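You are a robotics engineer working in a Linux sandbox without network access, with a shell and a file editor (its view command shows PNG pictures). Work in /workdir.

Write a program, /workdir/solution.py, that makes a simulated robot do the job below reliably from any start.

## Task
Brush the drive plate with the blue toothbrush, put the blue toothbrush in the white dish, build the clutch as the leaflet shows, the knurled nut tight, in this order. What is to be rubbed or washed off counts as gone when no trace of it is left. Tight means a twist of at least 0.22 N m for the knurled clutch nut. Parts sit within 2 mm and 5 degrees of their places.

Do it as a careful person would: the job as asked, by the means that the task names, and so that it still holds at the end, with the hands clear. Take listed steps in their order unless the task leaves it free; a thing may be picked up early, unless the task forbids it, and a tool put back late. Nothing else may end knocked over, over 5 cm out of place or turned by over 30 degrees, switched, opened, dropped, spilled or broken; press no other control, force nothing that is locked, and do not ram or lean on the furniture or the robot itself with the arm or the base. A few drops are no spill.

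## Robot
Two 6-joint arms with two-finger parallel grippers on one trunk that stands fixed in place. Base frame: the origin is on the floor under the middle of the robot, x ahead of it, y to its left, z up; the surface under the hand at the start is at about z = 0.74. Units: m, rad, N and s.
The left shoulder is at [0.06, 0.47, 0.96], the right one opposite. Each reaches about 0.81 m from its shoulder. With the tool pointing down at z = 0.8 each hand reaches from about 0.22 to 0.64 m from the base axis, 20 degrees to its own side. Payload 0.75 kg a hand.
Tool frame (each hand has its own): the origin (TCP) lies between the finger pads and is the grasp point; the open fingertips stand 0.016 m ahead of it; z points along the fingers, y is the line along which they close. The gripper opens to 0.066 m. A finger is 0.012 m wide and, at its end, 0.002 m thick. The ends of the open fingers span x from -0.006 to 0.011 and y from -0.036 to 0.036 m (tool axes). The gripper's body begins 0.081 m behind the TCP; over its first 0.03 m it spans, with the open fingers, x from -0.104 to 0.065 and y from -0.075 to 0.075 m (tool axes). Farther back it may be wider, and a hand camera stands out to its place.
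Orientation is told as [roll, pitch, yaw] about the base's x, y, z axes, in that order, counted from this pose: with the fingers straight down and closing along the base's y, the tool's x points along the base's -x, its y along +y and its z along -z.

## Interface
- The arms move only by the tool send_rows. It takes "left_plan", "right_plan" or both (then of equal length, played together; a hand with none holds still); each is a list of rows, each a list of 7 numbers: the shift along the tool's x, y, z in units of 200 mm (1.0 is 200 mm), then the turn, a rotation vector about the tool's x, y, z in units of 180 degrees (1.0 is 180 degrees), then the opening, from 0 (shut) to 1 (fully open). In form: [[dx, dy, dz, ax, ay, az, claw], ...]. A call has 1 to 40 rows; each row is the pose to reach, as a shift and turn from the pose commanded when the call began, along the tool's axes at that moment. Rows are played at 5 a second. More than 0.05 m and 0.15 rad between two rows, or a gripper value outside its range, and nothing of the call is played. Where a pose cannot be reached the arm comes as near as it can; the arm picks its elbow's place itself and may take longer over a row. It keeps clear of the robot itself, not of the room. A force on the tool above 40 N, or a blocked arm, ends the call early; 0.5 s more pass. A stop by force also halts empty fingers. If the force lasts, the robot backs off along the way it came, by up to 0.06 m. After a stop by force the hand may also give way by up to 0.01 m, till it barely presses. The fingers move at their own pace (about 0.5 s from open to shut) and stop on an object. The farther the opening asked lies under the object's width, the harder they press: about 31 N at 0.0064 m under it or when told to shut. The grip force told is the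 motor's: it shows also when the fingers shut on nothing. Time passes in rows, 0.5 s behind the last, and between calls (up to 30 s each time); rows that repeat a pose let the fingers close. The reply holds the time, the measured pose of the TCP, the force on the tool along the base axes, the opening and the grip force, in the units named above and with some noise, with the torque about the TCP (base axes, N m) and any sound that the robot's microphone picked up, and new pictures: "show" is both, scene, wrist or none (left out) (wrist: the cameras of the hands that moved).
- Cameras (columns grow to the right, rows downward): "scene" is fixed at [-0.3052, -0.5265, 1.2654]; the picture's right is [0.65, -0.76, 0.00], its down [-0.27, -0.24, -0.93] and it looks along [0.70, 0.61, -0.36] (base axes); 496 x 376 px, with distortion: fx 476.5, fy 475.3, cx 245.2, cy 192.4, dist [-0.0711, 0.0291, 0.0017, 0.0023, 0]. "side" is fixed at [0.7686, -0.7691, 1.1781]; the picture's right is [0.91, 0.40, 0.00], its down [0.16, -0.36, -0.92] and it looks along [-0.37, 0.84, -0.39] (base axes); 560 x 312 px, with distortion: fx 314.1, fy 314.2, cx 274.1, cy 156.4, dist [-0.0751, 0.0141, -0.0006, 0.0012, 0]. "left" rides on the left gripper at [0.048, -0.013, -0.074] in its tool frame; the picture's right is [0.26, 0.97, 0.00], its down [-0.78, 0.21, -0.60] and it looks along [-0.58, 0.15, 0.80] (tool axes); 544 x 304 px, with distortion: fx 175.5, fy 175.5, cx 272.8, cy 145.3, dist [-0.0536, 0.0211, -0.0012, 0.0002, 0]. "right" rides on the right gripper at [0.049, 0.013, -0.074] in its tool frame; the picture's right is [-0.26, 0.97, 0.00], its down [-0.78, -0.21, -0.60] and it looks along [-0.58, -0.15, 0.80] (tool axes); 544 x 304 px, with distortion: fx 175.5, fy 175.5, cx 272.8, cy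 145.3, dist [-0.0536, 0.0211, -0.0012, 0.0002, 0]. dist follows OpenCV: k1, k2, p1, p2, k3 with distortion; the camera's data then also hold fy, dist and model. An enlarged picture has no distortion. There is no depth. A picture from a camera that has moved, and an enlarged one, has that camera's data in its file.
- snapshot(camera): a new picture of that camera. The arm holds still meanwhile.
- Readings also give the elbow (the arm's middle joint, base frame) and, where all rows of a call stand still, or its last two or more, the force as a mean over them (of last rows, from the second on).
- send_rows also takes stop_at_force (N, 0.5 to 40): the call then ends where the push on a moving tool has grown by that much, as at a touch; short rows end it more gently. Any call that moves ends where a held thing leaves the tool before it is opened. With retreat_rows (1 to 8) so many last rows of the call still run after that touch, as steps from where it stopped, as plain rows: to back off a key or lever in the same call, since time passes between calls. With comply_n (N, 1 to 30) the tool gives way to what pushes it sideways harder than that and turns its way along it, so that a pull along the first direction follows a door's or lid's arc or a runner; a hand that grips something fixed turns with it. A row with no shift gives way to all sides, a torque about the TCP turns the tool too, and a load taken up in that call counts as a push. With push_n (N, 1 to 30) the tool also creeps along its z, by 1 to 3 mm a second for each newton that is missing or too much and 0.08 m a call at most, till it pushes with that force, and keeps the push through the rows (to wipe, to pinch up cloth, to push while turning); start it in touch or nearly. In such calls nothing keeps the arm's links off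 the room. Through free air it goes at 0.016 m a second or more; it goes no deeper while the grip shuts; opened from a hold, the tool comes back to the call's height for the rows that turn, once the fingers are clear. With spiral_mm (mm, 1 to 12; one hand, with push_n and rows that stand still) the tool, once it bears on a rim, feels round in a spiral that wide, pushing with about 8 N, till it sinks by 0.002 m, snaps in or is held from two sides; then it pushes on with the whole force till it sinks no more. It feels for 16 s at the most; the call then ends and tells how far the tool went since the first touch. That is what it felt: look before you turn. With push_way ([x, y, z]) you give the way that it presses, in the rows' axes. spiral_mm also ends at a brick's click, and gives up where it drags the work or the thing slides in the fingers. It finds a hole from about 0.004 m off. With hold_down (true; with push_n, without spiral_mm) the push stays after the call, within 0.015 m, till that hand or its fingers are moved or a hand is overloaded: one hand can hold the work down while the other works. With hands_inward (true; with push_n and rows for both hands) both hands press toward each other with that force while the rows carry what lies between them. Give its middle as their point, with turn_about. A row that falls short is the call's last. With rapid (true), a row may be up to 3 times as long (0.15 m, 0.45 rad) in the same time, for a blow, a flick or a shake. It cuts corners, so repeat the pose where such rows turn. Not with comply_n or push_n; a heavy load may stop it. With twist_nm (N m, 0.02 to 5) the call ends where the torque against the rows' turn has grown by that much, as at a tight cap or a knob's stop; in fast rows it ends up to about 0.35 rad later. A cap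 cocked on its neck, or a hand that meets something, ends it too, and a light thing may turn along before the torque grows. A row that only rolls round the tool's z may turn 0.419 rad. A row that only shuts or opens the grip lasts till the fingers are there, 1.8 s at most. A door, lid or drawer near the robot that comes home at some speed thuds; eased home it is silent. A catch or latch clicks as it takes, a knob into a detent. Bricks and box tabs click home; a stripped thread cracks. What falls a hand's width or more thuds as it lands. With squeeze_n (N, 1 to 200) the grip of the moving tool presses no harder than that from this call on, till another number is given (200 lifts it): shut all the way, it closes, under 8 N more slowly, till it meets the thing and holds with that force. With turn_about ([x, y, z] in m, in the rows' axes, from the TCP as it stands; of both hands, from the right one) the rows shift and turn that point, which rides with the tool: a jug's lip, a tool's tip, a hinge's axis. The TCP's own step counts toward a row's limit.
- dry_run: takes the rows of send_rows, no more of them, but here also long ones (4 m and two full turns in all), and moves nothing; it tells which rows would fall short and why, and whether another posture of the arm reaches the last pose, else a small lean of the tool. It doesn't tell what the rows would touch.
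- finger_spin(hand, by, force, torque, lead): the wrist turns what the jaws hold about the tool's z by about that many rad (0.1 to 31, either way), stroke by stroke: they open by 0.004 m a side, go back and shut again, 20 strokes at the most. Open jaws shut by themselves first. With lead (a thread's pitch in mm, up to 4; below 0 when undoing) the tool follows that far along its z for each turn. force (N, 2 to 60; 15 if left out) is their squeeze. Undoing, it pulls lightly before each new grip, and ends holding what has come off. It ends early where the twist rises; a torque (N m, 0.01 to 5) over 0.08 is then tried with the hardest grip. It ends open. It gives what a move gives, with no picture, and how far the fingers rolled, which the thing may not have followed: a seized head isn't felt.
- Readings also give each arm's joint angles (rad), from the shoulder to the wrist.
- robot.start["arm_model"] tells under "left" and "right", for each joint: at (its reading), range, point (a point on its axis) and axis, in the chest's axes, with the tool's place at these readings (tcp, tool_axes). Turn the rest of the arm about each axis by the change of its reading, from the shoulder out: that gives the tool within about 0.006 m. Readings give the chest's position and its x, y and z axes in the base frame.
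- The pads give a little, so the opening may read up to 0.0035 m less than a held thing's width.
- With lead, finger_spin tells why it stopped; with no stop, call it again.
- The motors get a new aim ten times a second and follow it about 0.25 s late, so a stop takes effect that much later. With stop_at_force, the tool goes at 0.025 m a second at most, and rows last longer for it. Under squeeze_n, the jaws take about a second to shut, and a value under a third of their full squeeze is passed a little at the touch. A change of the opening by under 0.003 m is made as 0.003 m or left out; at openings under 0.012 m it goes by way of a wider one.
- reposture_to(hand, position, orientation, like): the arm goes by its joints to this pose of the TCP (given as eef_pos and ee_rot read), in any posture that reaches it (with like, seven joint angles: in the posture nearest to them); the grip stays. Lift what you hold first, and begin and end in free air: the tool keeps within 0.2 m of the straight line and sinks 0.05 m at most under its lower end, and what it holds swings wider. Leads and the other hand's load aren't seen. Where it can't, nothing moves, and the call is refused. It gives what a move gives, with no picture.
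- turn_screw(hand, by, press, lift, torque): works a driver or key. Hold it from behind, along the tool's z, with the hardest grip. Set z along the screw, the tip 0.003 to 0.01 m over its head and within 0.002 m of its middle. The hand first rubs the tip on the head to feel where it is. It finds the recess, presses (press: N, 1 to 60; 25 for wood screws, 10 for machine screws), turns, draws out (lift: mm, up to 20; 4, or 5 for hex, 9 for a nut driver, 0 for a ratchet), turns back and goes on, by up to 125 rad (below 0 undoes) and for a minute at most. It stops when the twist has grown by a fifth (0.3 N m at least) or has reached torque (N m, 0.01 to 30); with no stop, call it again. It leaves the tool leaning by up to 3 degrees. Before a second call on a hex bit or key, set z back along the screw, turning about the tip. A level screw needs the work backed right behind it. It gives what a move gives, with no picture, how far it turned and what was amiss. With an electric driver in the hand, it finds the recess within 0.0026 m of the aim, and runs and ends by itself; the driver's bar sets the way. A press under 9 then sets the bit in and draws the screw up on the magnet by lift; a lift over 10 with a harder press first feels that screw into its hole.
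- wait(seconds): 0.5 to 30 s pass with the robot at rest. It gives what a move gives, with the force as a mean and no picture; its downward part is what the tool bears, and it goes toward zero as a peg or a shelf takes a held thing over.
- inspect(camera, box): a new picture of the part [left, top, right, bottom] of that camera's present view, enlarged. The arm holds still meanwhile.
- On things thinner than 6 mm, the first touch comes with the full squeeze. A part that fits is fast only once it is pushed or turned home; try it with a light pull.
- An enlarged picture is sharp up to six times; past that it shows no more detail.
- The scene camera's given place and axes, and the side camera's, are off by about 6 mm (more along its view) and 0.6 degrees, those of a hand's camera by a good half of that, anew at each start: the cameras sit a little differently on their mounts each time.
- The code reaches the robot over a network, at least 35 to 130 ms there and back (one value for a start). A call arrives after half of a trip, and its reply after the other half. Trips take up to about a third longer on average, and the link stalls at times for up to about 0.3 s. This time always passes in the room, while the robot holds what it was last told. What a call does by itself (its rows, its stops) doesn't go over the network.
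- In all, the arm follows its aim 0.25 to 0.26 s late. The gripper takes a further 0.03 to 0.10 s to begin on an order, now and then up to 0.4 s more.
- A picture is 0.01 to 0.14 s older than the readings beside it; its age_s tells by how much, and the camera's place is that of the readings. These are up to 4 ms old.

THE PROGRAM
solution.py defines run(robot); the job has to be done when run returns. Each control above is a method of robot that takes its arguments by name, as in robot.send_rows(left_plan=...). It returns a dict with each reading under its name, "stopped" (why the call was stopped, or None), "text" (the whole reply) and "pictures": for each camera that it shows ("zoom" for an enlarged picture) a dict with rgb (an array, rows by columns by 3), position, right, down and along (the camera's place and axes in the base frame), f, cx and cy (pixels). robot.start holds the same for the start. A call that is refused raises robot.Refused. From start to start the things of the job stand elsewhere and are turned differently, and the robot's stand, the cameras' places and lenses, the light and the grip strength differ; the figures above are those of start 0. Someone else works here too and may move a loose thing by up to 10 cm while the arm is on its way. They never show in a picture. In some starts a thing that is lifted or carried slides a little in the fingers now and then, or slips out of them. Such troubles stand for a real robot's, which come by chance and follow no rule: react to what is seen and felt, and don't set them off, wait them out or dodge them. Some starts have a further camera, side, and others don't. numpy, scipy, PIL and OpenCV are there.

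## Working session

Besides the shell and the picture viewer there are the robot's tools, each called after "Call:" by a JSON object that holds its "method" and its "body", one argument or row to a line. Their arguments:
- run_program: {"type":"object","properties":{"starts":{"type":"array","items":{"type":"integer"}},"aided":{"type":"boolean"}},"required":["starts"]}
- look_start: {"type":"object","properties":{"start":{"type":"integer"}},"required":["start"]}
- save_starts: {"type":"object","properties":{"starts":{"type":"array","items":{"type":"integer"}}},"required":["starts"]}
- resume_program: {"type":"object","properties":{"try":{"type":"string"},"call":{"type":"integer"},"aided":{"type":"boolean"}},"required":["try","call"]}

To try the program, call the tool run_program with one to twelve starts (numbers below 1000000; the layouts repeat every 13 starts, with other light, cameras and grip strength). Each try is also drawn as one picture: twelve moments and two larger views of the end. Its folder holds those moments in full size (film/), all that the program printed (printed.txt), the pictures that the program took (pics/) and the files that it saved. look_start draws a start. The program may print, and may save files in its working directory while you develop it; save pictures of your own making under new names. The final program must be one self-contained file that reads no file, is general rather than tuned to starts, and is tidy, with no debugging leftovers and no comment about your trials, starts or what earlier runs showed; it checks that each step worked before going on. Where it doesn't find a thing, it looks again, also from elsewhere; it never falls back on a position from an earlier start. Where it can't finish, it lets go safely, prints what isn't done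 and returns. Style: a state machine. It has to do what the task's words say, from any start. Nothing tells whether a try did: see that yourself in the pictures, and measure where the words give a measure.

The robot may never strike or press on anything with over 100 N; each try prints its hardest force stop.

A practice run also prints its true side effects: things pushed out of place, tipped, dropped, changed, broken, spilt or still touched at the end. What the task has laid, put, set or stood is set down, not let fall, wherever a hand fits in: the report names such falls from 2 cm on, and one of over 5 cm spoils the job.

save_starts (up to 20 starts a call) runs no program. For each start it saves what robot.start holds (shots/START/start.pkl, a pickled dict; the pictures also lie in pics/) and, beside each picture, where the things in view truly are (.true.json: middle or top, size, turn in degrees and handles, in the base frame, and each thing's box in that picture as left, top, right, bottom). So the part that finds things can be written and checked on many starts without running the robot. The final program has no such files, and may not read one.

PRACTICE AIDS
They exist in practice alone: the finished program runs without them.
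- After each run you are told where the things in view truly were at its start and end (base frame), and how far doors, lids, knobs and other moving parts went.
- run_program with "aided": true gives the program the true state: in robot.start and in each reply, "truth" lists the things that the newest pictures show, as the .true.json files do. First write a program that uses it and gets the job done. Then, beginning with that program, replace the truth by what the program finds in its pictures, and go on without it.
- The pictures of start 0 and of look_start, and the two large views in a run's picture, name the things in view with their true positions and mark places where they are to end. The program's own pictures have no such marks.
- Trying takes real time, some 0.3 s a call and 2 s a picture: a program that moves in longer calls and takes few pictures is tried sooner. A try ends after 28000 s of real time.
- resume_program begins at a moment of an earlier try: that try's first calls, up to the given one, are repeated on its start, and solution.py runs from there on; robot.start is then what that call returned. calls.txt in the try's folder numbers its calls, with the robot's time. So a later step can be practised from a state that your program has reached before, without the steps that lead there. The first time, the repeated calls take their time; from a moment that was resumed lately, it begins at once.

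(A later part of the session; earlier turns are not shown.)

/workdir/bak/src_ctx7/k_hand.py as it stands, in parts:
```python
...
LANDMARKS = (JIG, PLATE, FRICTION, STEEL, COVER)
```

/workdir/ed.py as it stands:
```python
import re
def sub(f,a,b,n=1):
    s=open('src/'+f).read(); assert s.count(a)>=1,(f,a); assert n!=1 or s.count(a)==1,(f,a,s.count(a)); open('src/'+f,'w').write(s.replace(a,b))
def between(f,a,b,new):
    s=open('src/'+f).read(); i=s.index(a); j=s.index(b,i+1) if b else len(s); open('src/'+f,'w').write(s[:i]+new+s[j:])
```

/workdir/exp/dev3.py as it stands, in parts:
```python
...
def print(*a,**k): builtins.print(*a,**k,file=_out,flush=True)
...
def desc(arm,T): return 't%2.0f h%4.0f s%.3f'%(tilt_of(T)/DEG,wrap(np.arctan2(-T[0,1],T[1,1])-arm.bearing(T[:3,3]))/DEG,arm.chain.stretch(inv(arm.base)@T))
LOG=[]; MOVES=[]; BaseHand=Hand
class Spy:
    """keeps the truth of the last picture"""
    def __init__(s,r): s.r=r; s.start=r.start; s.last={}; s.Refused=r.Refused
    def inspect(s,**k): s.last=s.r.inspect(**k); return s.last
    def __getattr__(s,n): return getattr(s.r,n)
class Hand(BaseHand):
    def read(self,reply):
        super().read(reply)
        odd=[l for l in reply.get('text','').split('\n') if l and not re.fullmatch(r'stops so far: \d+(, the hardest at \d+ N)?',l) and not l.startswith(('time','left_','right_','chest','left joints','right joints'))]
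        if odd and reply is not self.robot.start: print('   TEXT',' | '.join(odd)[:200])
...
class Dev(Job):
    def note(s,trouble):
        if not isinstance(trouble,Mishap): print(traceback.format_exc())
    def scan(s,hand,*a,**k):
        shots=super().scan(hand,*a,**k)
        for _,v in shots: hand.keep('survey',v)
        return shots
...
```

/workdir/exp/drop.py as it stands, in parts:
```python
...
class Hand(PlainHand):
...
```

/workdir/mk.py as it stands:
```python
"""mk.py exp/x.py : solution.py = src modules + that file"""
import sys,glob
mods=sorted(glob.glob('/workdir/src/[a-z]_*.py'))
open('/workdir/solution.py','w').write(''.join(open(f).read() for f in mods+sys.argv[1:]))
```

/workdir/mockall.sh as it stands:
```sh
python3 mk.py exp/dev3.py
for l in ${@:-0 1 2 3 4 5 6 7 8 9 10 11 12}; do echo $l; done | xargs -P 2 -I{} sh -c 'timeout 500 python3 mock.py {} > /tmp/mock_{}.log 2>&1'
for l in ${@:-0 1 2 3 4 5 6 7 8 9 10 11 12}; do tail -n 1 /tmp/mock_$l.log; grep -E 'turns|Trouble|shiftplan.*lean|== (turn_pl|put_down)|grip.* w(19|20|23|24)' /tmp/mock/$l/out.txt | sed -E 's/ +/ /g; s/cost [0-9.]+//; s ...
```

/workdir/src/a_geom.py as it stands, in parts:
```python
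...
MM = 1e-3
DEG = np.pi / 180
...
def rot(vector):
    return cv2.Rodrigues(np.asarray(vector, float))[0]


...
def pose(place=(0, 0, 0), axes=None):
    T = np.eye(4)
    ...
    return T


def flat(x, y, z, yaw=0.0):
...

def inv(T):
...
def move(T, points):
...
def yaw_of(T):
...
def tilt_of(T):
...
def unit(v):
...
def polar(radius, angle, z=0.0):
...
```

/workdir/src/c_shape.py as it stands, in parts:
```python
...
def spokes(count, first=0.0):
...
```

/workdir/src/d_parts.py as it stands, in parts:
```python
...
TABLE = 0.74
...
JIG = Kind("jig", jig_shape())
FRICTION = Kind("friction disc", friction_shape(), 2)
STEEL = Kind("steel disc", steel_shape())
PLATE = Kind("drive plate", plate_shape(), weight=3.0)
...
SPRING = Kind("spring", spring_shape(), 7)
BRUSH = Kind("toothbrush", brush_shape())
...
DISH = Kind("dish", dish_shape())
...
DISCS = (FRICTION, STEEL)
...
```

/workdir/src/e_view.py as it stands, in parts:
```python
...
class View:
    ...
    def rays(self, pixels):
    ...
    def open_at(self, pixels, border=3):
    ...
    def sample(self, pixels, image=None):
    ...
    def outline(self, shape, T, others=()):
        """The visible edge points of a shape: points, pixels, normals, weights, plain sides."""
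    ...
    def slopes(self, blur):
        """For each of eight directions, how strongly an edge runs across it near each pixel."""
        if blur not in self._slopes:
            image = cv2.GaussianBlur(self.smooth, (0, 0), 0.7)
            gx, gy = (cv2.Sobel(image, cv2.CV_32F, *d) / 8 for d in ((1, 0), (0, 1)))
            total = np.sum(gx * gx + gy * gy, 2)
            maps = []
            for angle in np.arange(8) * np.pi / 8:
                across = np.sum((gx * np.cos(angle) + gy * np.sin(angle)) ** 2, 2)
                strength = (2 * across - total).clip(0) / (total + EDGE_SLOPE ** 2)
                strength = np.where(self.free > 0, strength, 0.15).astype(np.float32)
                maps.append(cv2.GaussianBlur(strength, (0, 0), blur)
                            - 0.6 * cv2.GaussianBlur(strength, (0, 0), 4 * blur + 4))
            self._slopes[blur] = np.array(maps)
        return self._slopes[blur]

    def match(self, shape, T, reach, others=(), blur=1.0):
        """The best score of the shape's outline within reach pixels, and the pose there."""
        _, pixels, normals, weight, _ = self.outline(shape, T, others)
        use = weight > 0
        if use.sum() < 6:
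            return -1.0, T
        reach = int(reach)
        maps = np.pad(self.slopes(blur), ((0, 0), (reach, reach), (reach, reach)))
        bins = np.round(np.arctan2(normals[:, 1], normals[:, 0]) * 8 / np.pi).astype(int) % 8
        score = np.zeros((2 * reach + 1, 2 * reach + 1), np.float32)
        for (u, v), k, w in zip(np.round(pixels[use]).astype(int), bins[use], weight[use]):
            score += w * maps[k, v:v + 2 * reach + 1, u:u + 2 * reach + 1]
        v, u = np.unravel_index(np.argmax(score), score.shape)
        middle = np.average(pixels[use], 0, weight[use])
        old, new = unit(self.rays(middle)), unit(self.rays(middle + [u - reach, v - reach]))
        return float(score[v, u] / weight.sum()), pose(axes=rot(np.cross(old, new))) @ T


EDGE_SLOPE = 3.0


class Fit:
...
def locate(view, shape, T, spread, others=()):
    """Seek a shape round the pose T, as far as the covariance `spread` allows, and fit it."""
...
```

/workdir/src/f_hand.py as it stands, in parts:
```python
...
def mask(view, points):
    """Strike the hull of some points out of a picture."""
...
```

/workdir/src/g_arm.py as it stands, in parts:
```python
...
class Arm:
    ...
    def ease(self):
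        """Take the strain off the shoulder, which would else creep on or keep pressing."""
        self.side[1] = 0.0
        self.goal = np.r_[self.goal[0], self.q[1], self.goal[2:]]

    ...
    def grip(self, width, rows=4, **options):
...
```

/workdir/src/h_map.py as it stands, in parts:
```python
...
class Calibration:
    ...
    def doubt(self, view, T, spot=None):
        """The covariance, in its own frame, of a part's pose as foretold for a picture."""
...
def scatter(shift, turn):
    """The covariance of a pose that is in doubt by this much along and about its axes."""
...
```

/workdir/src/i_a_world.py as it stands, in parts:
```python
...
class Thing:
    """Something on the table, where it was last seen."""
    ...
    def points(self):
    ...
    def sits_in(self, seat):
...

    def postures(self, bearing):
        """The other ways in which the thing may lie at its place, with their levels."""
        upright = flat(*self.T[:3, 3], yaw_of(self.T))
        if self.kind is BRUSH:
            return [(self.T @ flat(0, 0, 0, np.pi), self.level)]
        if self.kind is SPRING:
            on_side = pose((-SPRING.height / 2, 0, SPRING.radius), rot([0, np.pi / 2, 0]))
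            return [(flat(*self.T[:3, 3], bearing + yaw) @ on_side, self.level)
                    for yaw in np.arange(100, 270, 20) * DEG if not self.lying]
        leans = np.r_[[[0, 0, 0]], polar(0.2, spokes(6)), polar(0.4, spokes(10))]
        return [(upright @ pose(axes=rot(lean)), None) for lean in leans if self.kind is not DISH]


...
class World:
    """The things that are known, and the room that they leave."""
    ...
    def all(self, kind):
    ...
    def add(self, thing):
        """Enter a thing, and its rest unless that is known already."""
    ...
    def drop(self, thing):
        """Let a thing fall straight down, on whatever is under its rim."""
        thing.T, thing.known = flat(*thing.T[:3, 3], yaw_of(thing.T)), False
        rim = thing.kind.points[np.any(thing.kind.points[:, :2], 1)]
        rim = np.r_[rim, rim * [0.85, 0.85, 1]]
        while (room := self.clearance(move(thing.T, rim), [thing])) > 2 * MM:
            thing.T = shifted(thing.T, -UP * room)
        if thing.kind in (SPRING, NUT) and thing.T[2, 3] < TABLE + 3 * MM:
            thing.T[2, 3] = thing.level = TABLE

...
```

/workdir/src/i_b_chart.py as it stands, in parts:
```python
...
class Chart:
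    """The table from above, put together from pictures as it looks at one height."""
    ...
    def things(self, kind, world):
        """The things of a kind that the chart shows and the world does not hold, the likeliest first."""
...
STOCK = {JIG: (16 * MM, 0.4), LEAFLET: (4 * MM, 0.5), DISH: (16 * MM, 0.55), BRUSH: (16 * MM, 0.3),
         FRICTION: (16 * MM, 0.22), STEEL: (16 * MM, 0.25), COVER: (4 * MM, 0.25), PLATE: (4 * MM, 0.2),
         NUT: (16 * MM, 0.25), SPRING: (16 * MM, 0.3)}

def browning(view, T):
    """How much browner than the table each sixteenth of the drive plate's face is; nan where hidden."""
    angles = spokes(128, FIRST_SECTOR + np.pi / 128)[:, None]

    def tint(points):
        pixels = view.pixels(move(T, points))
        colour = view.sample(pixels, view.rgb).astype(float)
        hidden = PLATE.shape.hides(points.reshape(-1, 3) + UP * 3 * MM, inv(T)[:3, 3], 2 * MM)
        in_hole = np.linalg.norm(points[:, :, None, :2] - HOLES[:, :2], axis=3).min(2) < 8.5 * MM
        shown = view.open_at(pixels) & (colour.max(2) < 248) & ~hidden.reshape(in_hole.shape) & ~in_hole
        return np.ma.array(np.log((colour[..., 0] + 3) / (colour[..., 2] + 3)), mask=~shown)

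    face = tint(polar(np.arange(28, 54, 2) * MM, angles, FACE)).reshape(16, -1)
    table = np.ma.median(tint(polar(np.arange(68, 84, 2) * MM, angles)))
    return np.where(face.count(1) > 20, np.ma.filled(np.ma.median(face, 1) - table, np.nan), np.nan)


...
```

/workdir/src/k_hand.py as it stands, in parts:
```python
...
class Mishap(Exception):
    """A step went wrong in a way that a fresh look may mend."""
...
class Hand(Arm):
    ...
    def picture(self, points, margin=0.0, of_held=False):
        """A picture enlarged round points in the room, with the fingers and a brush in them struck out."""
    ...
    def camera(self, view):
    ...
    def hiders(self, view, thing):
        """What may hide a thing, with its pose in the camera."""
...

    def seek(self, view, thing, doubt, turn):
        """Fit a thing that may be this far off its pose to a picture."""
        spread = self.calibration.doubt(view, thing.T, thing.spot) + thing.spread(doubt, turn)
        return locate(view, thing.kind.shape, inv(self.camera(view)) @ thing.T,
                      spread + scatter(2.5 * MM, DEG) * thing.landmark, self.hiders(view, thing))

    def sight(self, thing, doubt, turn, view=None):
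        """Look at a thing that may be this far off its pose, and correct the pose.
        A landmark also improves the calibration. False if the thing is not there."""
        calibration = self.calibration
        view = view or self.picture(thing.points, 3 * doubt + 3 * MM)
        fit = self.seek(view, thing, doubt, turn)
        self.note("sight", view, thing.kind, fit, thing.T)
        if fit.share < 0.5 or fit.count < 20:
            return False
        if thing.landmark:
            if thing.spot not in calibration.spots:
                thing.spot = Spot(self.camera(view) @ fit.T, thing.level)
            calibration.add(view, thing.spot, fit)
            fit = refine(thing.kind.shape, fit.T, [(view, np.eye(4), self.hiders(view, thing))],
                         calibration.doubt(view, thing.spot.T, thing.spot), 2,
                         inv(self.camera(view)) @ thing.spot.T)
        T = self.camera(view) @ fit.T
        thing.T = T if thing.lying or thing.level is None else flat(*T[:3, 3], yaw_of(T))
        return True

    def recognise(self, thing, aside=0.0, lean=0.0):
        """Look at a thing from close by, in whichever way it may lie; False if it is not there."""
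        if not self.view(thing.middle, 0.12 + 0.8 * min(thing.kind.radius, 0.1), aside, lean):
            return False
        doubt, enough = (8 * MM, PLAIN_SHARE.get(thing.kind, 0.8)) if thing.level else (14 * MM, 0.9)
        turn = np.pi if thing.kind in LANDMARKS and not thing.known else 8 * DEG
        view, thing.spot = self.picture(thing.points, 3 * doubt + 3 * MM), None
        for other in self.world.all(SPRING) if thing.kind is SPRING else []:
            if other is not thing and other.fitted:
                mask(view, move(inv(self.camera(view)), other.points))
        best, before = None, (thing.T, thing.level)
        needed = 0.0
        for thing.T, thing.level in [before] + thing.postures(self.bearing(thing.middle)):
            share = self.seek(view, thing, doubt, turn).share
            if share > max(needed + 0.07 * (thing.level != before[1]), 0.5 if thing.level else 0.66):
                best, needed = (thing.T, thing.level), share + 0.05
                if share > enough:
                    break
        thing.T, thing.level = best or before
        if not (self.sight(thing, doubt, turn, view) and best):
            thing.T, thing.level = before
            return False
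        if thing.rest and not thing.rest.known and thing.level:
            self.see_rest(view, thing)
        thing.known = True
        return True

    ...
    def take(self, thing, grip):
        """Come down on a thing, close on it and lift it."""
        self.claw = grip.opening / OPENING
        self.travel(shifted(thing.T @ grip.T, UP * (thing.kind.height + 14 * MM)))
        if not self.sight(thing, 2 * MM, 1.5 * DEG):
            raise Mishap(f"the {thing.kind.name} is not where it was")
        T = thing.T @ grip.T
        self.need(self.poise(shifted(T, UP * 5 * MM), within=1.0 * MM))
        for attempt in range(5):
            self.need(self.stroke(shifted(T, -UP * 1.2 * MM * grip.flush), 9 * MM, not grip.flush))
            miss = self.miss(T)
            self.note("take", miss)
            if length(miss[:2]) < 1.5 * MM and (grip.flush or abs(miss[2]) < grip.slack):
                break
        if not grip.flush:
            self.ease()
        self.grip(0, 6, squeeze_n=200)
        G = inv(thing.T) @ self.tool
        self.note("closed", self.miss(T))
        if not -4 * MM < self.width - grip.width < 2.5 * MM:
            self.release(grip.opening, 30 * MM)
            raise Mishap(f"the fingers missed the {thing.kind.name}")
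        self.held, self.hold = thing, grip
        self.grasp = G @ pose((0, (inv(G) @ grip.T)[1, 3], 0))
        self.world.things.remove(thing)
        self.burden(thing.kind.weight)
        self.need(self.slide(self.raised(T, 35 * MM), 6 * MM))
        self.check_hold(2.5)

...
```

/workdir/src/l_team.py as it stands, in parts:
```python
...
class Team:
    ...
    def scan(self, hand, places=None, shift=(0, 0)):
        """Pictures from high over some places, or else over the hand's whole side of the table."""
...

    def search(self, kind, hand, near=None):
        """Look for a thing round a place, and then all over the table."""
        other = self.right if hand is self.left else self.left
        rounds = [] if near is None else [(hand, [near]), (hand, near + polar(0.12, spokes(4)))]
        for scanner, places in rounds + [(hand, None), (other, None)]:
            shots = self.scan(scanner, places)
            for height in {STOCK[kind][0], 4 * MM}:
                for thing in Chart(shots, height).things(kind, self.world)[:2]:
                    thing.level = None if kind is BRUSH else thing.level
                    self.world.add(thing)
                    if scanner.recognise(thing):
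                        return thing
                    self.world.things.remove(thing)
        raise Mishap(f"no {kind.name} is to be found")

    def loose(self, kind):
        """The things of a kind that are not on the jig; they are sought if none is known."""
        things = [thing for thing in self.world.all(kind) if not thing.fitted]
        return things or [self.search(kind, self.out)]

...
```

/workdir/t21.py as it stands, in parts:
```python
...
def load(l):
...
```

```bash
cd /workdir && cp -r src bak/src_ctx15a && cat > e1.py <<'EOF'
from ed import *
sub('k_hand.py','''        if not grip.flush:
            self.ease()
        self.grip(0, 6''','''        self.grip(0, 6''')
sub('g_arm.py','self.side[1] = 0.0\n','self.side[1] *= 0.4\n')
sub('i_a_world.py','''        rim = thing.kind.points[np.any(thing.kind.points[:, :2], 1)]
''','''        rim = thing.kind.points[np.linalg.norm(thing.kind.points[:, :2], axis=1) > 0.9 * thing.kind.radius]
''')
between('i_a_world.py','    def postures(self','\n\nAWKWARD','''    def postures(self, bearing, steepest=0.4):
        """The other ways in which the thing may lie at its place, with their levels."""
        upright = flat(*self.T[:3, 3], yaw_of(self.T))
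        if self.kind is BRUSH:
            return [(self.T @ flat(0, 0, 0, np.pi), self.level)]
        if self.kind is SPRING:
            on_side = pose((-SPRING.height / 2, 0, SPRING.radius), rot([0, np.pi / 2, 0]))
            return [(flat(*self.T[:3, 3], bearing + yaw) @ on_side, self.level)
                    for yaw in np.arange(100, 270, 20) * DEG if not self.lying]
        leans = [polar(lean, spokes(round(1 + 23 * lean))) for lean in np.arange(0, steepest + 0.1, 0.2)]
        return [(upright @ pose(axes=rot(lean)), None) for lean in np.vstack(leans) if self.kind is not DISH]
''')
between('k_hand.py','    def seek(self','    def sight(','''    def seek(self, view, thing, doubt, turn):
        """Fit a thing that may be this far off its pose to a picture."""
        spread = self.calibration.doubt(view, thing.T, thing.spot) + thing.spread(doubt, turn)
        fit = locate(view, thing.kind.shape, inv(self.camera(view)) @ thing.T,
                     spread + scatter(2.5 * MM, DEG) * thing.landmark, self.hiders(view, thing))
        if thing.kind in DISCS and thing.level is None and other_disc(view, thing.kind, fit.T):
            fit.share = 0.0
        return fit

    def credit(self, view, thing, doubt, turn):
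        """How much a picture speaks for a thing, and its pose there. A loose fit needs much of the outline in view."""
        fit = self.seek(view, thing, doubt, turn)
        in_view = 1.0 if thing.level else fit.count / (0.4 * len(thing.kind.shape.rows))
        return min(fit.share, in_view), self.camera(view) @ fit.T

    def hunt(self, view, kind, place):
        """The thing that best fits a wide picture, if one may have fallen round a place."""
        for other in self.world.all(kind):
            if not other.fitted:
                mask(view, move(inv(self.camera(view)), other.points))
        poses = [T for height in (10 * MM, 50 * MM)
                 for T, _ in Thing(kind, flat(*place[:2], TABLE + height)).postures(0.0, 0.8)]
        credit, T = max((self.credit(view, Thing(kind, T, None), 35 * MM, 3 * DEG) for T in poses),
                        key=lambda found: found[0])
        return [Thing(kind, T, None)] if credit > 0.5 else []

''')
sub('k_hand.py','share = self.seek(view, thing, doubt, turn).share','share, _ = self.credit(view, thing, doubt, turn)')
sub('i_b_chart.py','''def browning(view, T):''','''def other_disc(view, kind, T):
    """Whether a disc at this pose in the camera has the colour of the other kind: linings are brown, steel is grey."""
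    pixels = view.pixels(move(T, polar(40 * MM, spokes(48), 3 * MM)))
    red, _, blue = view.sample(pixels[None], view.rgb)[0][view.open_at(pixels)].T + 6.0
    brown = np.median(np.log(red / blue)) if len(red) else 0.7
    return brown < 0.6 if kind is FRICTION else brown > 0.8


def browning(view, T):''')
between('l_team.py','    def search(self','    def loose(','''    def guesses(self, kind, shots, near):
        """The things of a kind that pictures may show: those lying flat, then those fallen near a place."""
        for height in {STOCK[kind][0], 4 * MM}:
            for thing in Chart(shots, height).things(kind, self.world)[:2]:
                thing.level = None if kind is BRUSH else thing.level
                yield thing
        for hand, view in shots if near is not None and kind in LANDMARKS else []:
            yield from hand.hunt(view, kind, near)

    def search(self, kind, hand, near=None):
        """Look for a thing round a place, and then all over the table."""
        other = self.right if hand is self.left else self.left
        rounds = [] if near is None else [(hand, [near], near), (hand, near + polar(0.12, spokes(4)), near)]
        for scanner, places, middle in rounds + [(hand, None, None), (other, None, None)]:
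            for thing in self.guesses(kind, self.scan(scanner, places), middle):
                self.world.add(thing)
                if scanner.recognise(thing):
                    return thing
                self.world.things.remove(thing)
        raise Mishap(f"no {kind.name} is to be found")

''')
EOF
python3 e1.py; cat lib.py; cat src/h_map.py; cat > t23.py <<'EOF'
import pickle,glob,numpy as np
for run in ('031_start43','032_start64','032_start53','026_start27','033_start54','033_start56','033_start59','033_start62'):
    D=pickle.load(open(f'runs/{run}/log.pkl','rb'))['log']
    idx=[i for i,l in enumerate(D) if l['tag']=='survey' and i>55]
    print(run,idx[:30])
EOF
python3 t23.py
```

```text
import glob,os
for _f in sorted(glob.glob('/workdir/src/[a-z]_*.py')): exec(compile(open(_f).read(),_f,'exec'),globals())


# ----------------------------------------------------------------------------- self-calibration

class Spot:
    """Where a part lies flat and at rest: x, y and yaw are found, z is known."""

    def __init__(self, T, z):
        self.place, self.z = np.array([T[0, 3], T[1, 3], yaw_of(T)]), z

    @property
    def T(self):
        return flat(self.place[0], self.place[1], self.z, self.place[2])


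class Calibration:
    """Finds an arm's errors and the parts' places together, from all that its camera has seen."""

    JOINT_NOISE = np.array([0.03, 0.03, 0.04, 0.1, 0.1, 0.1]) * DEG

    def __init__(self, arm):
        self.arm, self.spots, self.sightings = arm, [], []
        self.count = len(arm.errors)
        self.weight, self.mean = np.diag(arm.ERROR_SPREAD ** -2), np.zeros(self.count)
        self.solve()

    def columns(self, spot):
        return self.count + 3 * self.spots.index(spot) + np.arange(3)

    def add_mount(self, fit):
        """Take in a fit of the fingers, which gives the tool's pose in the camera."""
        back = carry(inv(fit.T))
        information = loosened(back.T @ fit.information @ back, scatter(0.1 * MM, 0.1 * DEG))
        weight = self.weight[11:, 11:]
        measured = step_of(inv(self.arm.told_mount) @ inv(fit.T))
        self.mean[11:] = np.linalg.solve(weight + information, weight @ self.mean[11:] + information @ measured)
        weight += information
        self.solve()

    def noise(self, by_joint, camera, T):
        """The scatter of a part's pose, in its own frame, that no calibration takes away."""
        by_joint = carry(inv(T)) @ by_joint * self.JOINT_NOISE
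        depth = np.r_[(inv(T) @ camera)[:3, 3] * 0.003, 0, 0, 0]
        return by_joint @ by_joint.T + np.outer(depth, depth) + scatter(0.15 * MM, 0.1 * DEG)

    def doubt(self, view, T, spot=None):
        """The covariance, in its own frame, of a part's pose as foretold for a picture."""
        camera, by_joint, by_error = self.arm.camera_at(view.q)
        jacobian, columns = -carry(inv(T)) @ by_error, np.arange(self.count)
        if spot in self.spots:
            jacobian, columns = np.c_[jacobian, self.by_place(T)], np.r_[columns, self.columns(spot)]
        return (jacobian @ self.covariance[np.ix_(columns, columns)] @ jacobian.T
                + self.noise(by_joint, camera, T))

    @staticmethod
    def by_place(T):
        jacobian = np.zeros((6, 3))
        jacobian[:3, :2], jacobian[5, 2] = T[:2, :3].T, 1.0
        return jacobian

    def add(self, view, spot, fit):
        if spot not in self.spots:
            self.spots.append(spot)
        camera, by_joint, _ = self.arm.camera_at(view.q)
        self.sightings.append((view.q, spot, fit.T, loosened(fit.information, self.noise(by_joint, camera, spot.T))))
        self.solve()

    def swing(self, angle):
        """Turn all about the arm's first joint, which an arm cannot tell from its own pictures."""
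        foot = self.arm.chain.shoulder
        turn = pose(foot, rot(UP * angle)) @ pose(-foot)
        for errors in (self.arm.errors, self.mean):
            errors[0] += angle * np.sign(self.arm.chain.axes[0, 2])
        for spot in self.spots:
            spot.place = Spot(turn @ spot.T, spot.z).place
        self.solve()
        return turn

    def solve(self):
        arm, own = self.arm, np.arange(self.count)
        size = self.count + 3 * len(self.spots)
        for _ in range(5):
            normal, pull = np.eye(size) * 25.0, np.zeros(size)
            normal[np.ix_(own, own)] += self.weight
            pull[own] += self.weight @ (self.mean - arm.errors)
            for q, spot, seen, information in self.sightings:
                camera, _, by_error = arm.camera_at(q)
                T = spot.T
                miss = step_of(inv(camera @ seen) @ T)
                jacobian = np.c_[-carry(inv(T)) @ by_error, self.by_place(T)]
                weighted = jacobian.T @ information / np.sqrt(1 + miss @ information @ miss / 16)
                columns = np.r_[own, self.columns(spot)]
                normal[np.ix_(columns, columns)] += weighted @ jacobian
                pull[columns] -= weighted @ miss
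            self.covariance = np.linalg.inv(normal)
            step = self.covariance @ pull
            arm.errors += step[own]
            for spot in self.spots:
                spot.place += step[self.columns(spot)]
            if np.abs(step).max() < 3e-4:
                break


def scatter(shift, turn):
    """The covariance of a pose that is in doubt by this much along and about its axes."""
    return np.diag(np.r_[np.broadcast_to(shift, 3), np.broadcast_to(turn, 3)] ** 2)


def loosened(information, noise):
    """The information that is left when noise with this covariance is added."""
    return information @ np.linalg.inv(np.eye(6) + noise @ information)
031_start43 [72, 76, 78, 79, 80, 81, 83, 84, 85, 86, 87, 88, 89, 90, 91, 93, 94, 95, 96, 97, 98, 118, 119, 120, 121, 122, 123, 124, 125, 126]
032_start64 [80, 81, 82, 83, 84, 85, 86, 87, 88, 89, 90, 91, 92, 93, 94, 95, 96, 97, 98, 99, 111, 112, 113, 114, 115, 116, 117, 118, 119, 120]
032_start53 []
026_start27 [92, 93, 94, 95, 96, 97, 98, 99, 100, 101, 102, 103, 104, 105, 106, 107, 108, 109, 110, 111, 112, 113, 114, 115, 116, 117, 118, 119, 120, 121]
033_start54 [74, 76, 77, 78, 79, 82, 83, 84, 85, 86, 87, 88, 89, 90, 93, 94, 95, 96, 97, 98]
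033_start56 [90, 92, 93, 94, 95, 98, 99, 100, 101, 102, 103, 104, 105, 106, 109, 110, 111, 112, 113, 114, 120, 123, 124, 125, 126, 129, 130, 131, 132, 133]
033_start59 [80, 83, 84, 85, 86, 89, 90, 91, 92, 93, 94, 95, 96, 97, 100, 101, 102, 103, 104, 105, 111, 114, 115, 116, 117, 120, 121, 122, 123, 124]
033_start62 []
```

```bash
cd /workdir && cat > t23.py <<'EOF'
from t21 import *
class Cal:
    def doubt(s,*a): return scatter(.7*MM,.3*DEG)
def fake(l,jig):
    h=Hand.__new__(Hand); h.world=World(); h.held=None; h.calibration=Cal(); h.camera=lambda v:l['cam']
    h.world.things.append(Thing(JIG,flat(*jig,TABLE))); return h
NM={FRICTION:'friction disc',STEEL:'steel disc',PLATE:'drive plate'}
for run,idx,kind,jig in (('031_start43',(72,76,78,79),FRICTION,(.47,.17)),('032_start64',(80,81,82,83,84),FRICTION,(.521,.224)),('026_start27',(92,93,94),STEEL,(.62,.07)),('033_start59',(80,83,84),PLATE,(.52,.12))):
    D=pickle.load(open(f'runs/{run}/log.pkl','rb'))['log']
    near=[l for l in D[:idx[0]] if 'prior' in l][-1]['prior'][:3,3]
    for i in idx:
        l=D[i]; v=load(l); h=fake(l,jig); t=time.time(); tr=l['truth']; tr=tr if isinstance(tr,list) else tr['things']
        f=h.hunt(v,kind,near)
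        print(run,i,'near',near*1e3,[(x.middle*1e3,round(tilt_of(x.T)/DEG),round(h.credit(v,x,4*MM,3*DEG)[0],2)) for x in f],'truth',[(np.array(x.get('centre',x.get('top')))*1e3,x.get('tilt')) for x in tr if x['name']==NM[kind]],'%.0fs'%(time.time()-t))
EOF
python3 t23.py
```

```text
Still running in the background as job /tmp/bash_jobs.1000/6c023f3db5ca (pid 13405).
```

```bash
cat /tmp/bash_jobs.1000/6c023f3db5ca/stdout /tmp/bash_jobs.1000/6c023f3db5ca/stderr; nproc; uptime; ps aux --sort=-%cpu | head -5
```

```text
2
 04:10:27 up 11:50,  0 users,  load average: 1.00, 0.93, 0.78
USER       PID %CPU %MEM    VSZ   RSS TTY      STAT START   TIME COMMAND
root      8684  0.3  0.0      0     0 ?        I    Dec24   0:57 [kdamond.0]
root         1  0.3  0.3  67636 15540 ?        S<Ll Dec24   2:15 /process_api --firecracker-init --addr 0.0.0.0:2024 --max-ws-buffer-size 32768 --block-local-connections --log-vsock-port 5002 --control-vsock-port 5001 --listen-vsock-port 2024 --tcp-readiness-only --auth-required
```

```bash
cd /workdir && kill -- -$(cat /tmp/bash_jobs.1000/6c023f3db5ca/pid); timeout 150 python3 -u t23.py; echo; python3 -c "
import pickle
D=pickle.load(open('runs/031_start43/log.pkl','rb'))['log']; print(D[72]['rgb'].shape, D[72]['f'])"
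```

```text
031_start43 72 near [550.3 441.4 754. ] [(array([550. , 488.1, 753.2]), 13, np.float64(0.99))] truth [(array([489., 344., 756.]), 0), (array([547., 491., 753.]), 12)] 98s

(307, 544, 3) 331.4
```

```bash
cd /workdir && cat > e1.py <<'EOF'
from ed import *
between('e_view.py','    def match(self','\n\nEDGE_SLOPE =','''    def match(self, shape, T, reach, others=(), blur=1.0, step=1):
        """The best score of the shape's outline within reach pixels, and the pose there."""
        _, pixels, normals, weight, _ = self.outline(shape, T, others)
        use = np.flatnonzero(weight > 0)[::step]
        if len(use) < 6:
            return -1.0, T
        reach, maps, score = min(int(reach), BORDER), self.slopes(blur), 0.0
        bins = np.round(np.arctan2(normals[:, 1], normals[:, 0]) * 8 / np.pi).astype(int) % 8
        for (u, v), k, w in zip(np.round(pixels[use]).astype(int) + BORDER, bins[use], weight[use].tolist()):
            score += w * maps[k, v - reach:v + reach + 1:step, u - reach:u + reach + 1:step]
        v, u = np.unravel_index(np.argmax(score), score.shape)
        middle = np.average(pixels[use], 0, weight[use])
        old, new = unit(self.rays(middle)), unit(self.rays(middle + [u * step - reach, v * step - reach]))
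        return float(score[v, u] * step / weight.sum()), pose(axes=rot(np.cross(old, new))) @ T
''')
sub('e_view.py','self._slopes[blur] = np.array(maps)','self._slopes[blur] = np.pad(maps, ((0, 0), (BORDER, BORDER), (BORDER, BORDER)))')
sub('e_view.py','EDGE_SLOPE = 3.0\n','EDGE_SLOPE = 3.0\nBORDER = 160                # the farthest that an outline is sought, in pixels\n')
between('k_hand.py','        poses = [T for height in (10','    def sight(','''        camera = self.camera(view)
        matches = [view.match(kind.shape, inv(camera) @ T, 110, blur=2.0, step=2)
                   for height in np.arange(4, 80, 14) * MM
                   for T, _ in Thing(kind, flat(*place[:2], TABLE + height)).postures(0.0, 0.8)]
        credit, T = max((self.credit(view, Thing(kind, camera @ T, None), 8 * MM, np.pi)
                         for _, T in sorted(matches, key=lambda match: -match[0])[:5]), key=lambda found: found[0])
        return [Thing(kind, T, None)] if credit > 0.5 else []

''')
EOF
python3 e1.py; python3 -c "
import pickle
D=pickle.load(open('runs/032_start64/log.pkl','rb'))['log']; print([.14*l['f'] for l in D if l['tag']=='mount'])"; timeout 400 python3 -u t23.py
```

```text
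[49.644000000000005, 36.96, 50.050000000000004, 37.268]
031_start43 72 near [550.3 441.4 754. ] [(array([549.7, 488. , 753.8]), 13, np.float64(0.99))] truth [(array([489., 344., 756.]), 0), (array([547., 491., 753.]), 12)] 2s
031_start43 76 near [550.3 441.4 754. ] [(array([550.1, 487.8, 753.5]), 12, np.float64(0.98))] truth [(array([489., 344., 756.]), 0), (array([547., 491., 753.]), 12)] 2s
031_start43 78 near [550.3 441.4 754. ] [(array([550. , 487.2, 754.6]), 13, np.float64(0.94))] truth [(array([489., 344., 756.]), 0), (array([547., 491., 753.]), 12)] 1s
031_start43 79 near [550.3 441.4 754. ] [(array([551.2, 486.8, 751.9]), 12, np.float64(0.97))] truth [(array([489., 344., 756.]), 0), (array([547., 491., 753.]), 12)] 2s
032_start64 80 near [522.  225.4 787.2] [(array([504.4, 227.6, 794.9]), 11, np.float64(0.99))] truth [(array([573., 418., 756.]), 0), (array([503., 222., 794.]), 11)] 2s
032_start64 81 near [522.  225.4 787.2] [(array([504.8, 226.9, 794.6]), 13, np.float64(0.92))] truth [(array([573., 418., 756.]), 0), (array([503., 222., 794.]), 11)] 1s
032_start64 82 near [522.  225.4 787.2] [(array([505.2, 227.4, 793.2]), 12, np.float64(0.97))] truth [(array([573., 418., 756.]), 0), (array([503., 222., 794.]), 11)] 2s
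032_start64 83 near [522.  225.4 787.2] [] truth [(array([573., 418., 756.]), 0), (array([503., 222., 794.]), 11)] 2s
032_start64 84 near [522.  225.4 787.2] [(array([504.5, 227.4, 795.3]), 10, np.float64(0.97))] truth [(array([573., 418., 756.]), 0), (array([503., 222., 794.]), 11)] 2s
026_start27 92 near [618.9  69.3 740. ] [(array([624.3,  52.6, 793.1]), 7, np.float64(0.98))] truth [(array([626.,  54., 795.]), 7)] 2s
026_start27 93 near [618.9  69.3 740. ] [(array([623.3,  53.5, 794.4]), 7, np.float64(0.91))] truth [(array([626.,  54., 795.]), 7)] 2s
026_start27 94 near [618.9  69.3 740. ] [(array([622.4,  53.4, 794.8]), 7, np.float64(0.94))] truth [(array([626.,  54., 795.]), 7)] 2s
033_start59 80 near [514.5 118.1 836.5] [] truth [(array([355., -46., 757.]), 180)] 3s
033_start59 83 near [514.5 118.1 836.5] [] truth [(array([355., -46., 757.]), 180)] 2s
033_start59 84 near [514.5 118.1 836.5] [] truth [(array([355., -46., 757.]), 180)] 3s
```

```bash
cd /workdir && cat > e1.py <<'EOF'
from ed import *
sub('k_hand.py','''        if thing.rest and not thing.rest.known and thing.level:
''','''        on_table = flat(*thing.T[:2, 3], TABLE, yaw_of(thing.T))
        if thing.level is None and thing.sits_in(on_table):
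            thing.T, thing.level = on_table, TABLE
        if thing.rest and not thing.rest.known and thing.level:
''')
sub('k_hand.py','''        best, before = None, (thing.T, thing.level)
        needed = 0.0
''','''        before, best, needed = (thing.T, thing.level), None, 0.0
''')
sub('k_hand.py','0.5 if thing.level else 0.66','0.5 if thing.level else 0.7')
s=open('exp/dev3.py').read()
s=s.replace('''        if not isinstance(trouble,Mishap): print(traceback.format_exc())
''','''        if not isinstance(trouble,Mishap): print(traceback.format_exc())
        TROUBLES.append(str(trouble))
        if TROUBLES[-6:].count(TROUBLES[-1])>=(3 if 'to be found' in TROUBLES[-1] else 5): raise KeyboardInterrupt
''').replace('LOG=[]; MOVES=[];','LOG=[]; MOVES=[]; TROUBLES=[];').replace('''    """keeps the truth of the last picture"""
''','''    """keeps the truth of the last picture"""
    opening=None
''')
open('exp/dev3.py','w').write(s)
EOF
python3 e1.py; time sh mockall.sh 2>&1 | cut -c1-330; cat mock.py | head -80
```

```text
0 time 927 calls 376 pics 116 KeyboardInterrupt
  left t10 h 10 .543 w24 ;Trouble: the friction disc does not sit in its place.;  left t10 h 10 .543 w24 ;Trouble: the friction disc does not sit in its place.;  left t10 h 10 .543 w24 ;Trouble: the friction disc does not sit in its place.;  left t10 h 10 .543 w24 ;Trouble: the friction disc does not sit in its place.;  left t10
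0.3 0.3 0.3 0.3 0.3 
1 time 949 calls 390 pics 120 KeyboardInterrupt
 right spring c 2.9 ('(410,60) lean 0', 't35 h 34 .541') cpu 1;  left t40 h 16 .563 w24 ;Trouble: the friction disc does not sit in its place.;  left t40 h 16 .563 w24 ;Trouble: the friction disc does not sit in its place.;  left t40 h 16 .563 w24 ;Trouble: the friction disc does not sit in its place.;  left t40 h 16 .563 w24 ;T
3.1 3.1 3.1 3.1 3.1 
2 time 962 calls 389 pics 120 KeyboardInterrupt
 left spring c 1.4 ('(450,420) lean 0', 't18 h 82 .390') cpu 1;  left t10 h -19 .481 w24 ;Trouble: the friction disc does not sit in its place.;  left t10 h -19 .481 w24 ;Trouble: the friction disc does not sit in its place.;  left t10 h -19 .481 w24 ;Trouble: the friction disc does not sit in its place.;  left t10 h -19 .481 w2
0.3 0.3 0.3 0.3 0.3 
3 time 971 calls 386 pics 120 KeyboardInterrupt
 left spring c 7.2 ('(370,210) lean 0', 't45 h 130 .513') cpu 0;  left t25 h -3 .537 w24 ;Trouble: the friction disc does not sit in its place.;  left t25 h -3 .537 w24 ;Trouble: the friction disc does not sit in its place.;  left t25 h -3 .537 w24 ;Trouble: the friction disc does not sit in its place.;  left t25 h -3 .537 w24 ;
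0.6 0.6 0.6 0.6 0.6 
4 time 903 calls 374 pics 116 KeyboardInterrupt
  left t10 h -20 .458 w24 ;Trouble: the friction disc does not sit in its place.;  left t10 h -20 .458 w24 ;Trouble: the friction disc does not sit in its place.;  left t10 h -20 .458 w24 ;Trouble: the friction disc does not sit in its place.;  left t10 h -20 .458 w24 ;Trouble: the friction disc does not sit in its place.;  left
0.3 0.3 0.3 0.3 0.3 
5 time 995 calls 400 pics 122 KeyboardInterrupt
== turn_plate t=520 cpu 3 ; left drive plate c 3.5 ('(380,30) lean 0', 't 0 h -81 .545') cpu 1; left drive plate c 3.5 ('(380,30) lean 0', 't 0 h -81 .545') cpu 0;  left t10 h 17 .497 w24 ;Trouble: the friction disc does not sit in its place.;  left t10 h 17 .497 w24 ;Trouble: the friction disc does not sit in its place.;  left 
0.3 0.3 0.3 0.3 0.3 
6 time 876 calls 373 pics 116 KeyboardInterrupt
  left t10 h 9 .452 w24 ;Trouble: the friction disc does not sit in its place.;  left t10 h 9 .452 w24 ;Trouble: the friction disc does not sit in its place.;  left t10 h 9 .452 w24 ;Trouble: the friction disc does not sit in its place.;  left t10 h 9 .452 w24 ;Trouble: the friction disc does not sit in its place.;  left t10 h 9
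0.3 0.3 0.3 0.3 0.3 
7 time 877 calls 371 pics 116 KeyboardInterrupt
  left t10 h 24 .548 w24 ;Trouble: the friction disc does not sit in its place.;  left t10 h 24 .548 w24 ;Trouble: the friction disc does not sit in its place.;  left t10 h 24 .548 w24 ;Trouble: the friction disc does not sit in its place.;  left t10 h 24 .548 w24 ;Trouble: the friction disc does not sit in its place.;  left t10
0.3 0.3 0.3 0.3 0.3 
8 time 890 calls 370 pics 116 KeyboardInterrupt
  left t10 h 24 .536 w24 ;Trouble: the friction disc does not sit in its place.;  left t10 h 24 .536 w24 ;Trouble: the friction disc does not sit in its place.;  left t10 h 24 .536 w24 ;Trouble: the friction disc does not sit in its place.;  left t10 h 24 .536 w24 ;Trouble: the friction disc does not sit in its place.;  left t10
0.3 0.3 0.3 0.3 0.3 
9 time 896 calls 372 pics 116 KeyboardInterrupt
  left t10 h 9 .550 w24 ;Trouble: the friction disc does not sit in its place.;  left t10 h 9 .550 w24 ;Trouble: the friction disc does not sit in its place.;  left t10 h 9 .550 w24 ;Trouble: the friction disc does not sit in its place.;  left t10 h 9 .550 w24 ;Trouble: the friction disc does not sit in its place.;  left t10 h 9
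0.3 0.3 0.3 0.3 0.3 
10 time 834 calls 363 pics 116 KeyboardInterrupt
  left t10 h 33 .473 w24 ;Trouble: the friction disc does not sit in its place.;  left t10 h 33 .473 w24 ;Trouble: the friction disc does not sit in its place.;  left t10 h 33 .473 w24 ;Trouble: the friction disc does not sit in its place.;  left t10 h 33 .473 w24 ;Trouble: the friction disc does not sit in its place.;  left t10
0.3 0.3 0.3 0.3 0.3 
11 time 921 calls 378 pics 116 KeyboardInterrupt
  left t10 h 8 .501 w24 ;Trouble: the friction disc does not sit in its place.;  left t10 h 8 .501 w24 ;Trouble: the friction disc does not sit in its place.;  left t10 h 8 .501 w24 ;Trouble: the friction disc does not sit in its place.;  left t10 h 8 .501 w24 ;Trouble: the friction disc does not sit in its place.;  left t10 h 8
0.3 0.3 0.3 0.3 0.3 
12 time 940 calls 387 pics 120 KeyboardInterrupt
 left knurled nut c 1.4 ('(460,590) lean 0', 't18 h -77 .408') cpu 1;  left t10 h 4 .496 w24 ;Trouble: the friction disc does not sit in its place.;  left t10 h 4 .496 w24 ;Trouble: the friction disc does not sit in its place.;  left t10 h 4 .496 w24 ;Trouble: the friction disc does not sit in its place.;  left t10 h 4 .496 w24 
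0.3 0.3 0.3 0.3 0.3 
"""kinematic stand-in (blank pictures, faked detection): python3 mock.py layout"""
import sys,pickle,json,os,copy,numpy as np,cv2
from scipy.spatial.transform import Rotation as Ro
FD=np.diag([-1.,1,-1])
JIGS={0:(.52,.22),1:(.62,.07),2:(.47,.17),3:(.57,.12),4:(.47,.17),5:(.52,.22),6:(.47,.12),7:(.52,.12),8:(.52,.12),9:(.52,.12),10:(.47,.12),11:(.52,.17),12:(.52,.22)}
HIDDEN={3:[(.709,.148),(.648,.402),(.598,.463)]}
class Refused(Exception): pass
def frames():
    f=sys._getframe()
    while f: yield f; f=f.f_back
class Mock:
    Refused=Refused
    def __init__(s,lay):
        s.start=pickle.load(open(f'/workdir/shots/{lay}/start.pkl','rb')); th={}
        for c in s.start['pictures']:
            for t in json.load(open(f'/workdir/shots/{lay}/pics/000_{c}.true.json'))['things']: th[(t['name'],str(t.get('centre')))]=t
        s.truth=list(th.values()); s.r={k:v for k,v in s.start.items() if k!='pictures'}; s.T={}; s.M={}; s.calls=0; s.pics=0
        for h in('left','right'):
            T=np.eye(4); T[:3,3]=s.r[h+'_eef_pos']; T[:3,:3]=Ro.from_euler('xyz',s.r[h+'_ee_rot']).as_matrix()@FD; s.T[h]=T
            p=s.start['pictures'][h]; C=np.eye(4); C[:3,3]=p['position']; C[:3,:3]=np.c_[p['right'],p['down'],p['along']]; s.M[h]=np.linalg.inv(T)@C
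    def reply(s,**k):
        for h,T in s.T.items(): s.r[h+'_eef_pos']=T[:3,3].copy(); s.r[h+'_ee_rot']=Ro.from_matrix(T[:3,:3]@FD).as_euler('xyz')
        s.calls+=1; s.r['time']+=.15; s.r['text']=''; s.r['stopped']=None; return dict(s.r,**k)
    def send_rows(s,left_plan=None,right_plan=None,**o):
        for h,plan in(('left',left_plan),('right',right_plan)):
            if plan is None: continue
            assert 1<=len(plan)<=40; last=np.eye(4)
            for row in plan:
                D=np.eye(4); D[:3,3]=np.array(row[:3])*.2; D[:3,:3]=Ro.from_rotvec(np.array(row[3:6])*np.pi).as_matrix(); d=np.linalg.inv(last)@D; last=D
                rv=Ro.from_matrix(d[:3,:3]).as_rotvec(); a=np.linalg.norm(rv); t=np.linalg.norm(d[:3,3]); k=3 if o.get('rapid') else 1
                if t>.05*k or not 0<=row[6]<=1 or (a>.15*k and not(a<.419 and np.linalg.norm(rv[:2])<1e-3 and t<1e-3)): raise Refused('row %.3f %s'%(t,rv))
            s.T[h]=s.T[h]@last; s.r[h+'_width']=row[6]*.066 if row[6]>0 else s.closed(h); n=len(plan)
        s.r['time']+=.2*n+.5; r=s.reply()
        for f in frames():
            if f.f_code.co_name=='rub' and 'lag' in f.f_locals and f.f_locals['height']<0 and 'sides' in f.f_locals and f.f_locals['rubbed']<.55:
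                a=-.007/.6; R=Ro.from_rotvec([0,0,a]).as_matrix(); c=np.array([.06,-.47,0]); r['right_eef_pos']=c+R@(r['right_eef_pos']-c); r['right_ee_rot']=Ro.from_matrix(R@s.T['right'][:3,:3]@FD).as_euler('xyz')
            if f.f_code.co_name=='tighten' and 'twist_nm' in o and f.f_locals['self'].turned>37: r['text']='the torque grew; commanded pose is now'
        return r
    def closed(s,h):
        for f in frames():
            if f.f_code.co_name=='take' and 'grip' in f.f_locals: s.__dict__[h]=f.f_locals['grip'].width
        return s.__dict__[h]
    def wait(s,seconds): s.r['time']+=seconds; return s.reply()
    def pic(s,cam,box=None):
        p=dict(s.start['pictures'][cam]); s.pics+=1
        if cam in s.T:
            C=s.T[cam]@s.M[cam]; p.update(position=C[:3,3],right=C[:3,0],down=C[:3,1],along=C[:3,2],rgb=np.full_like(p['rgb'],90))
        if box is not None:
            z=p['rgb'].shape[1]/(box[2]-box[0]); p.update(f=p['f']*z,cx=(p['cx']-box[0])*z,cy=(p['cy']-box[1])*z)
        return p
    def snapshot(s,camera): return s.reply(pictures={camera:s.pic(camera)})
    def inspect(s,camera,box): return s.reply(pictures={'zoom':s.pic(camera,box)})
def fakes(G,m,lay):
    globals().update({k:v for k,v in G.items() if k not in('print','run','__name__')})
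    def fake(view,shape,T,spread,others=()):
        f=Fit(T,.9,100,np.eye(6)*1e6); f.score=.5; return f
    class FakeChart:
        def __init__(s,*a): pass
        def things(s,kind,world):
            out=[]
            if kind is JIG: out=[Thing(JIG,flat(*JIGS[lay],TABLE))]
            if kind is LEAFLET: out=[Thing(LEAFLET,flat(JIGS[lay][0]+.19,JIGS[lay][1],TABLE)@pose(axes=rot([0,.436,0])))]
            for t in m.truth:
                if t['name']==NAMES.get(kind):
                    c=t.get('centre',t.get('top')); z=TABLE+REST*(kind in DISCS); th=Thing(kind,flat(c[0],c[1],z,t['yaw']*DEG+(np.pi/2 if kind is DISH else 0)),z); out.append(th)
                    if kind in DISCS: th.rest=Thing(DISC_REST,flat(c[0],c[1],TABLE,t['yaw']*DEG))
            if kind is SPRING: out+=[Thing(SPRING,flat(*p,TABLE)) for p in HIDDEN.get(lay,[]) if all(length(t.T[:2,3]-p)>.02 for t in out)]
            if kind is SPRING: out+=[Thing(SPRING,flat(.3+.05*k,.6,TABLE)) for k in range(7-len(out))]
            return [t for t in out if world.vacancy(kind,t.T[:2,3])>0]
    G['locate']=fake; G['Chart']=FakeChart; G['browning']=lambda v,T:np.zeros(16); G['refine']=lambda shape,T,*a,**k:fake(0,0,T,0); G['BaseHand'].learn_mount=lambda s,l:True; G['Hand'].keep=lambda *a,**k:None
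    init=Arm.__init__
    def still(s,*a): init(s,*a); s.lag*=0
    Arm.__init__=still; Arm.learn=lambda s,t:None; Arm.burden=lambda s,w:None
if __name__=='__main__':
    lay=int(sys.argv[1]); src=open('/workdir/solution.py').read(); d=f'/tmp/mock/{lay}'; os.makedirs(d,exist_ok=True); os.chdir(d); G={}; exec(compile(src,'/workdir/solution.py','exec'),G)
    m=Mock(lay); fakes(G,m,lay); G['run'](m); print(lay,'time %.0f'%m.r['time'],'calls',m.calls,'pics',m.pics,open('out.txt').read().strip().split('\n')[-1])
real	0m46.531s
user	1m24.431s
sys	0m1.322s
```

```bash
cd /workdir && sed -i "s/G\['locate'\]=fake;/G['locate']=fake; G['other_disc']=lambda *a:False;/; s/Fit(T,.9,100,/Fit(T,.9,1000,/" mock.py && sh mockall.sh 2>&1 | grep -E '^[0-9]+ time|Trouble' | cut -c1-200; python3 mk.py exp/dev3.py; cp -r src bak/src_ctx15b
```

```text
0 time 1310 calls 560 pics 155 The job is done.
1 time 1573 calls 686 pics 170 The job is done.
2 time 1351 calls 574 pics 159 The job is done.
3 time 1508 calls 630 pics 170 The job is done.
4 time 1283 calls 556 pics 155 The job is done.
5 time 1389 calls 583 pics 161 The job is done.
6 time 1276 calls 557 pics 155 The job is done.
7 time 1375 calls 580 pics 161 The job is done.
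8 time 1363 calls 577 pics 161 The job is done.
9 time 1436 calls 600 pics 166 The job is done.
10 time 1244 calls 548 pics 155 The job is done.
11 time 1389 calls 584 pics 161 The job is done.
12 time 1341 calls 575 pics 159 The job is done.
```

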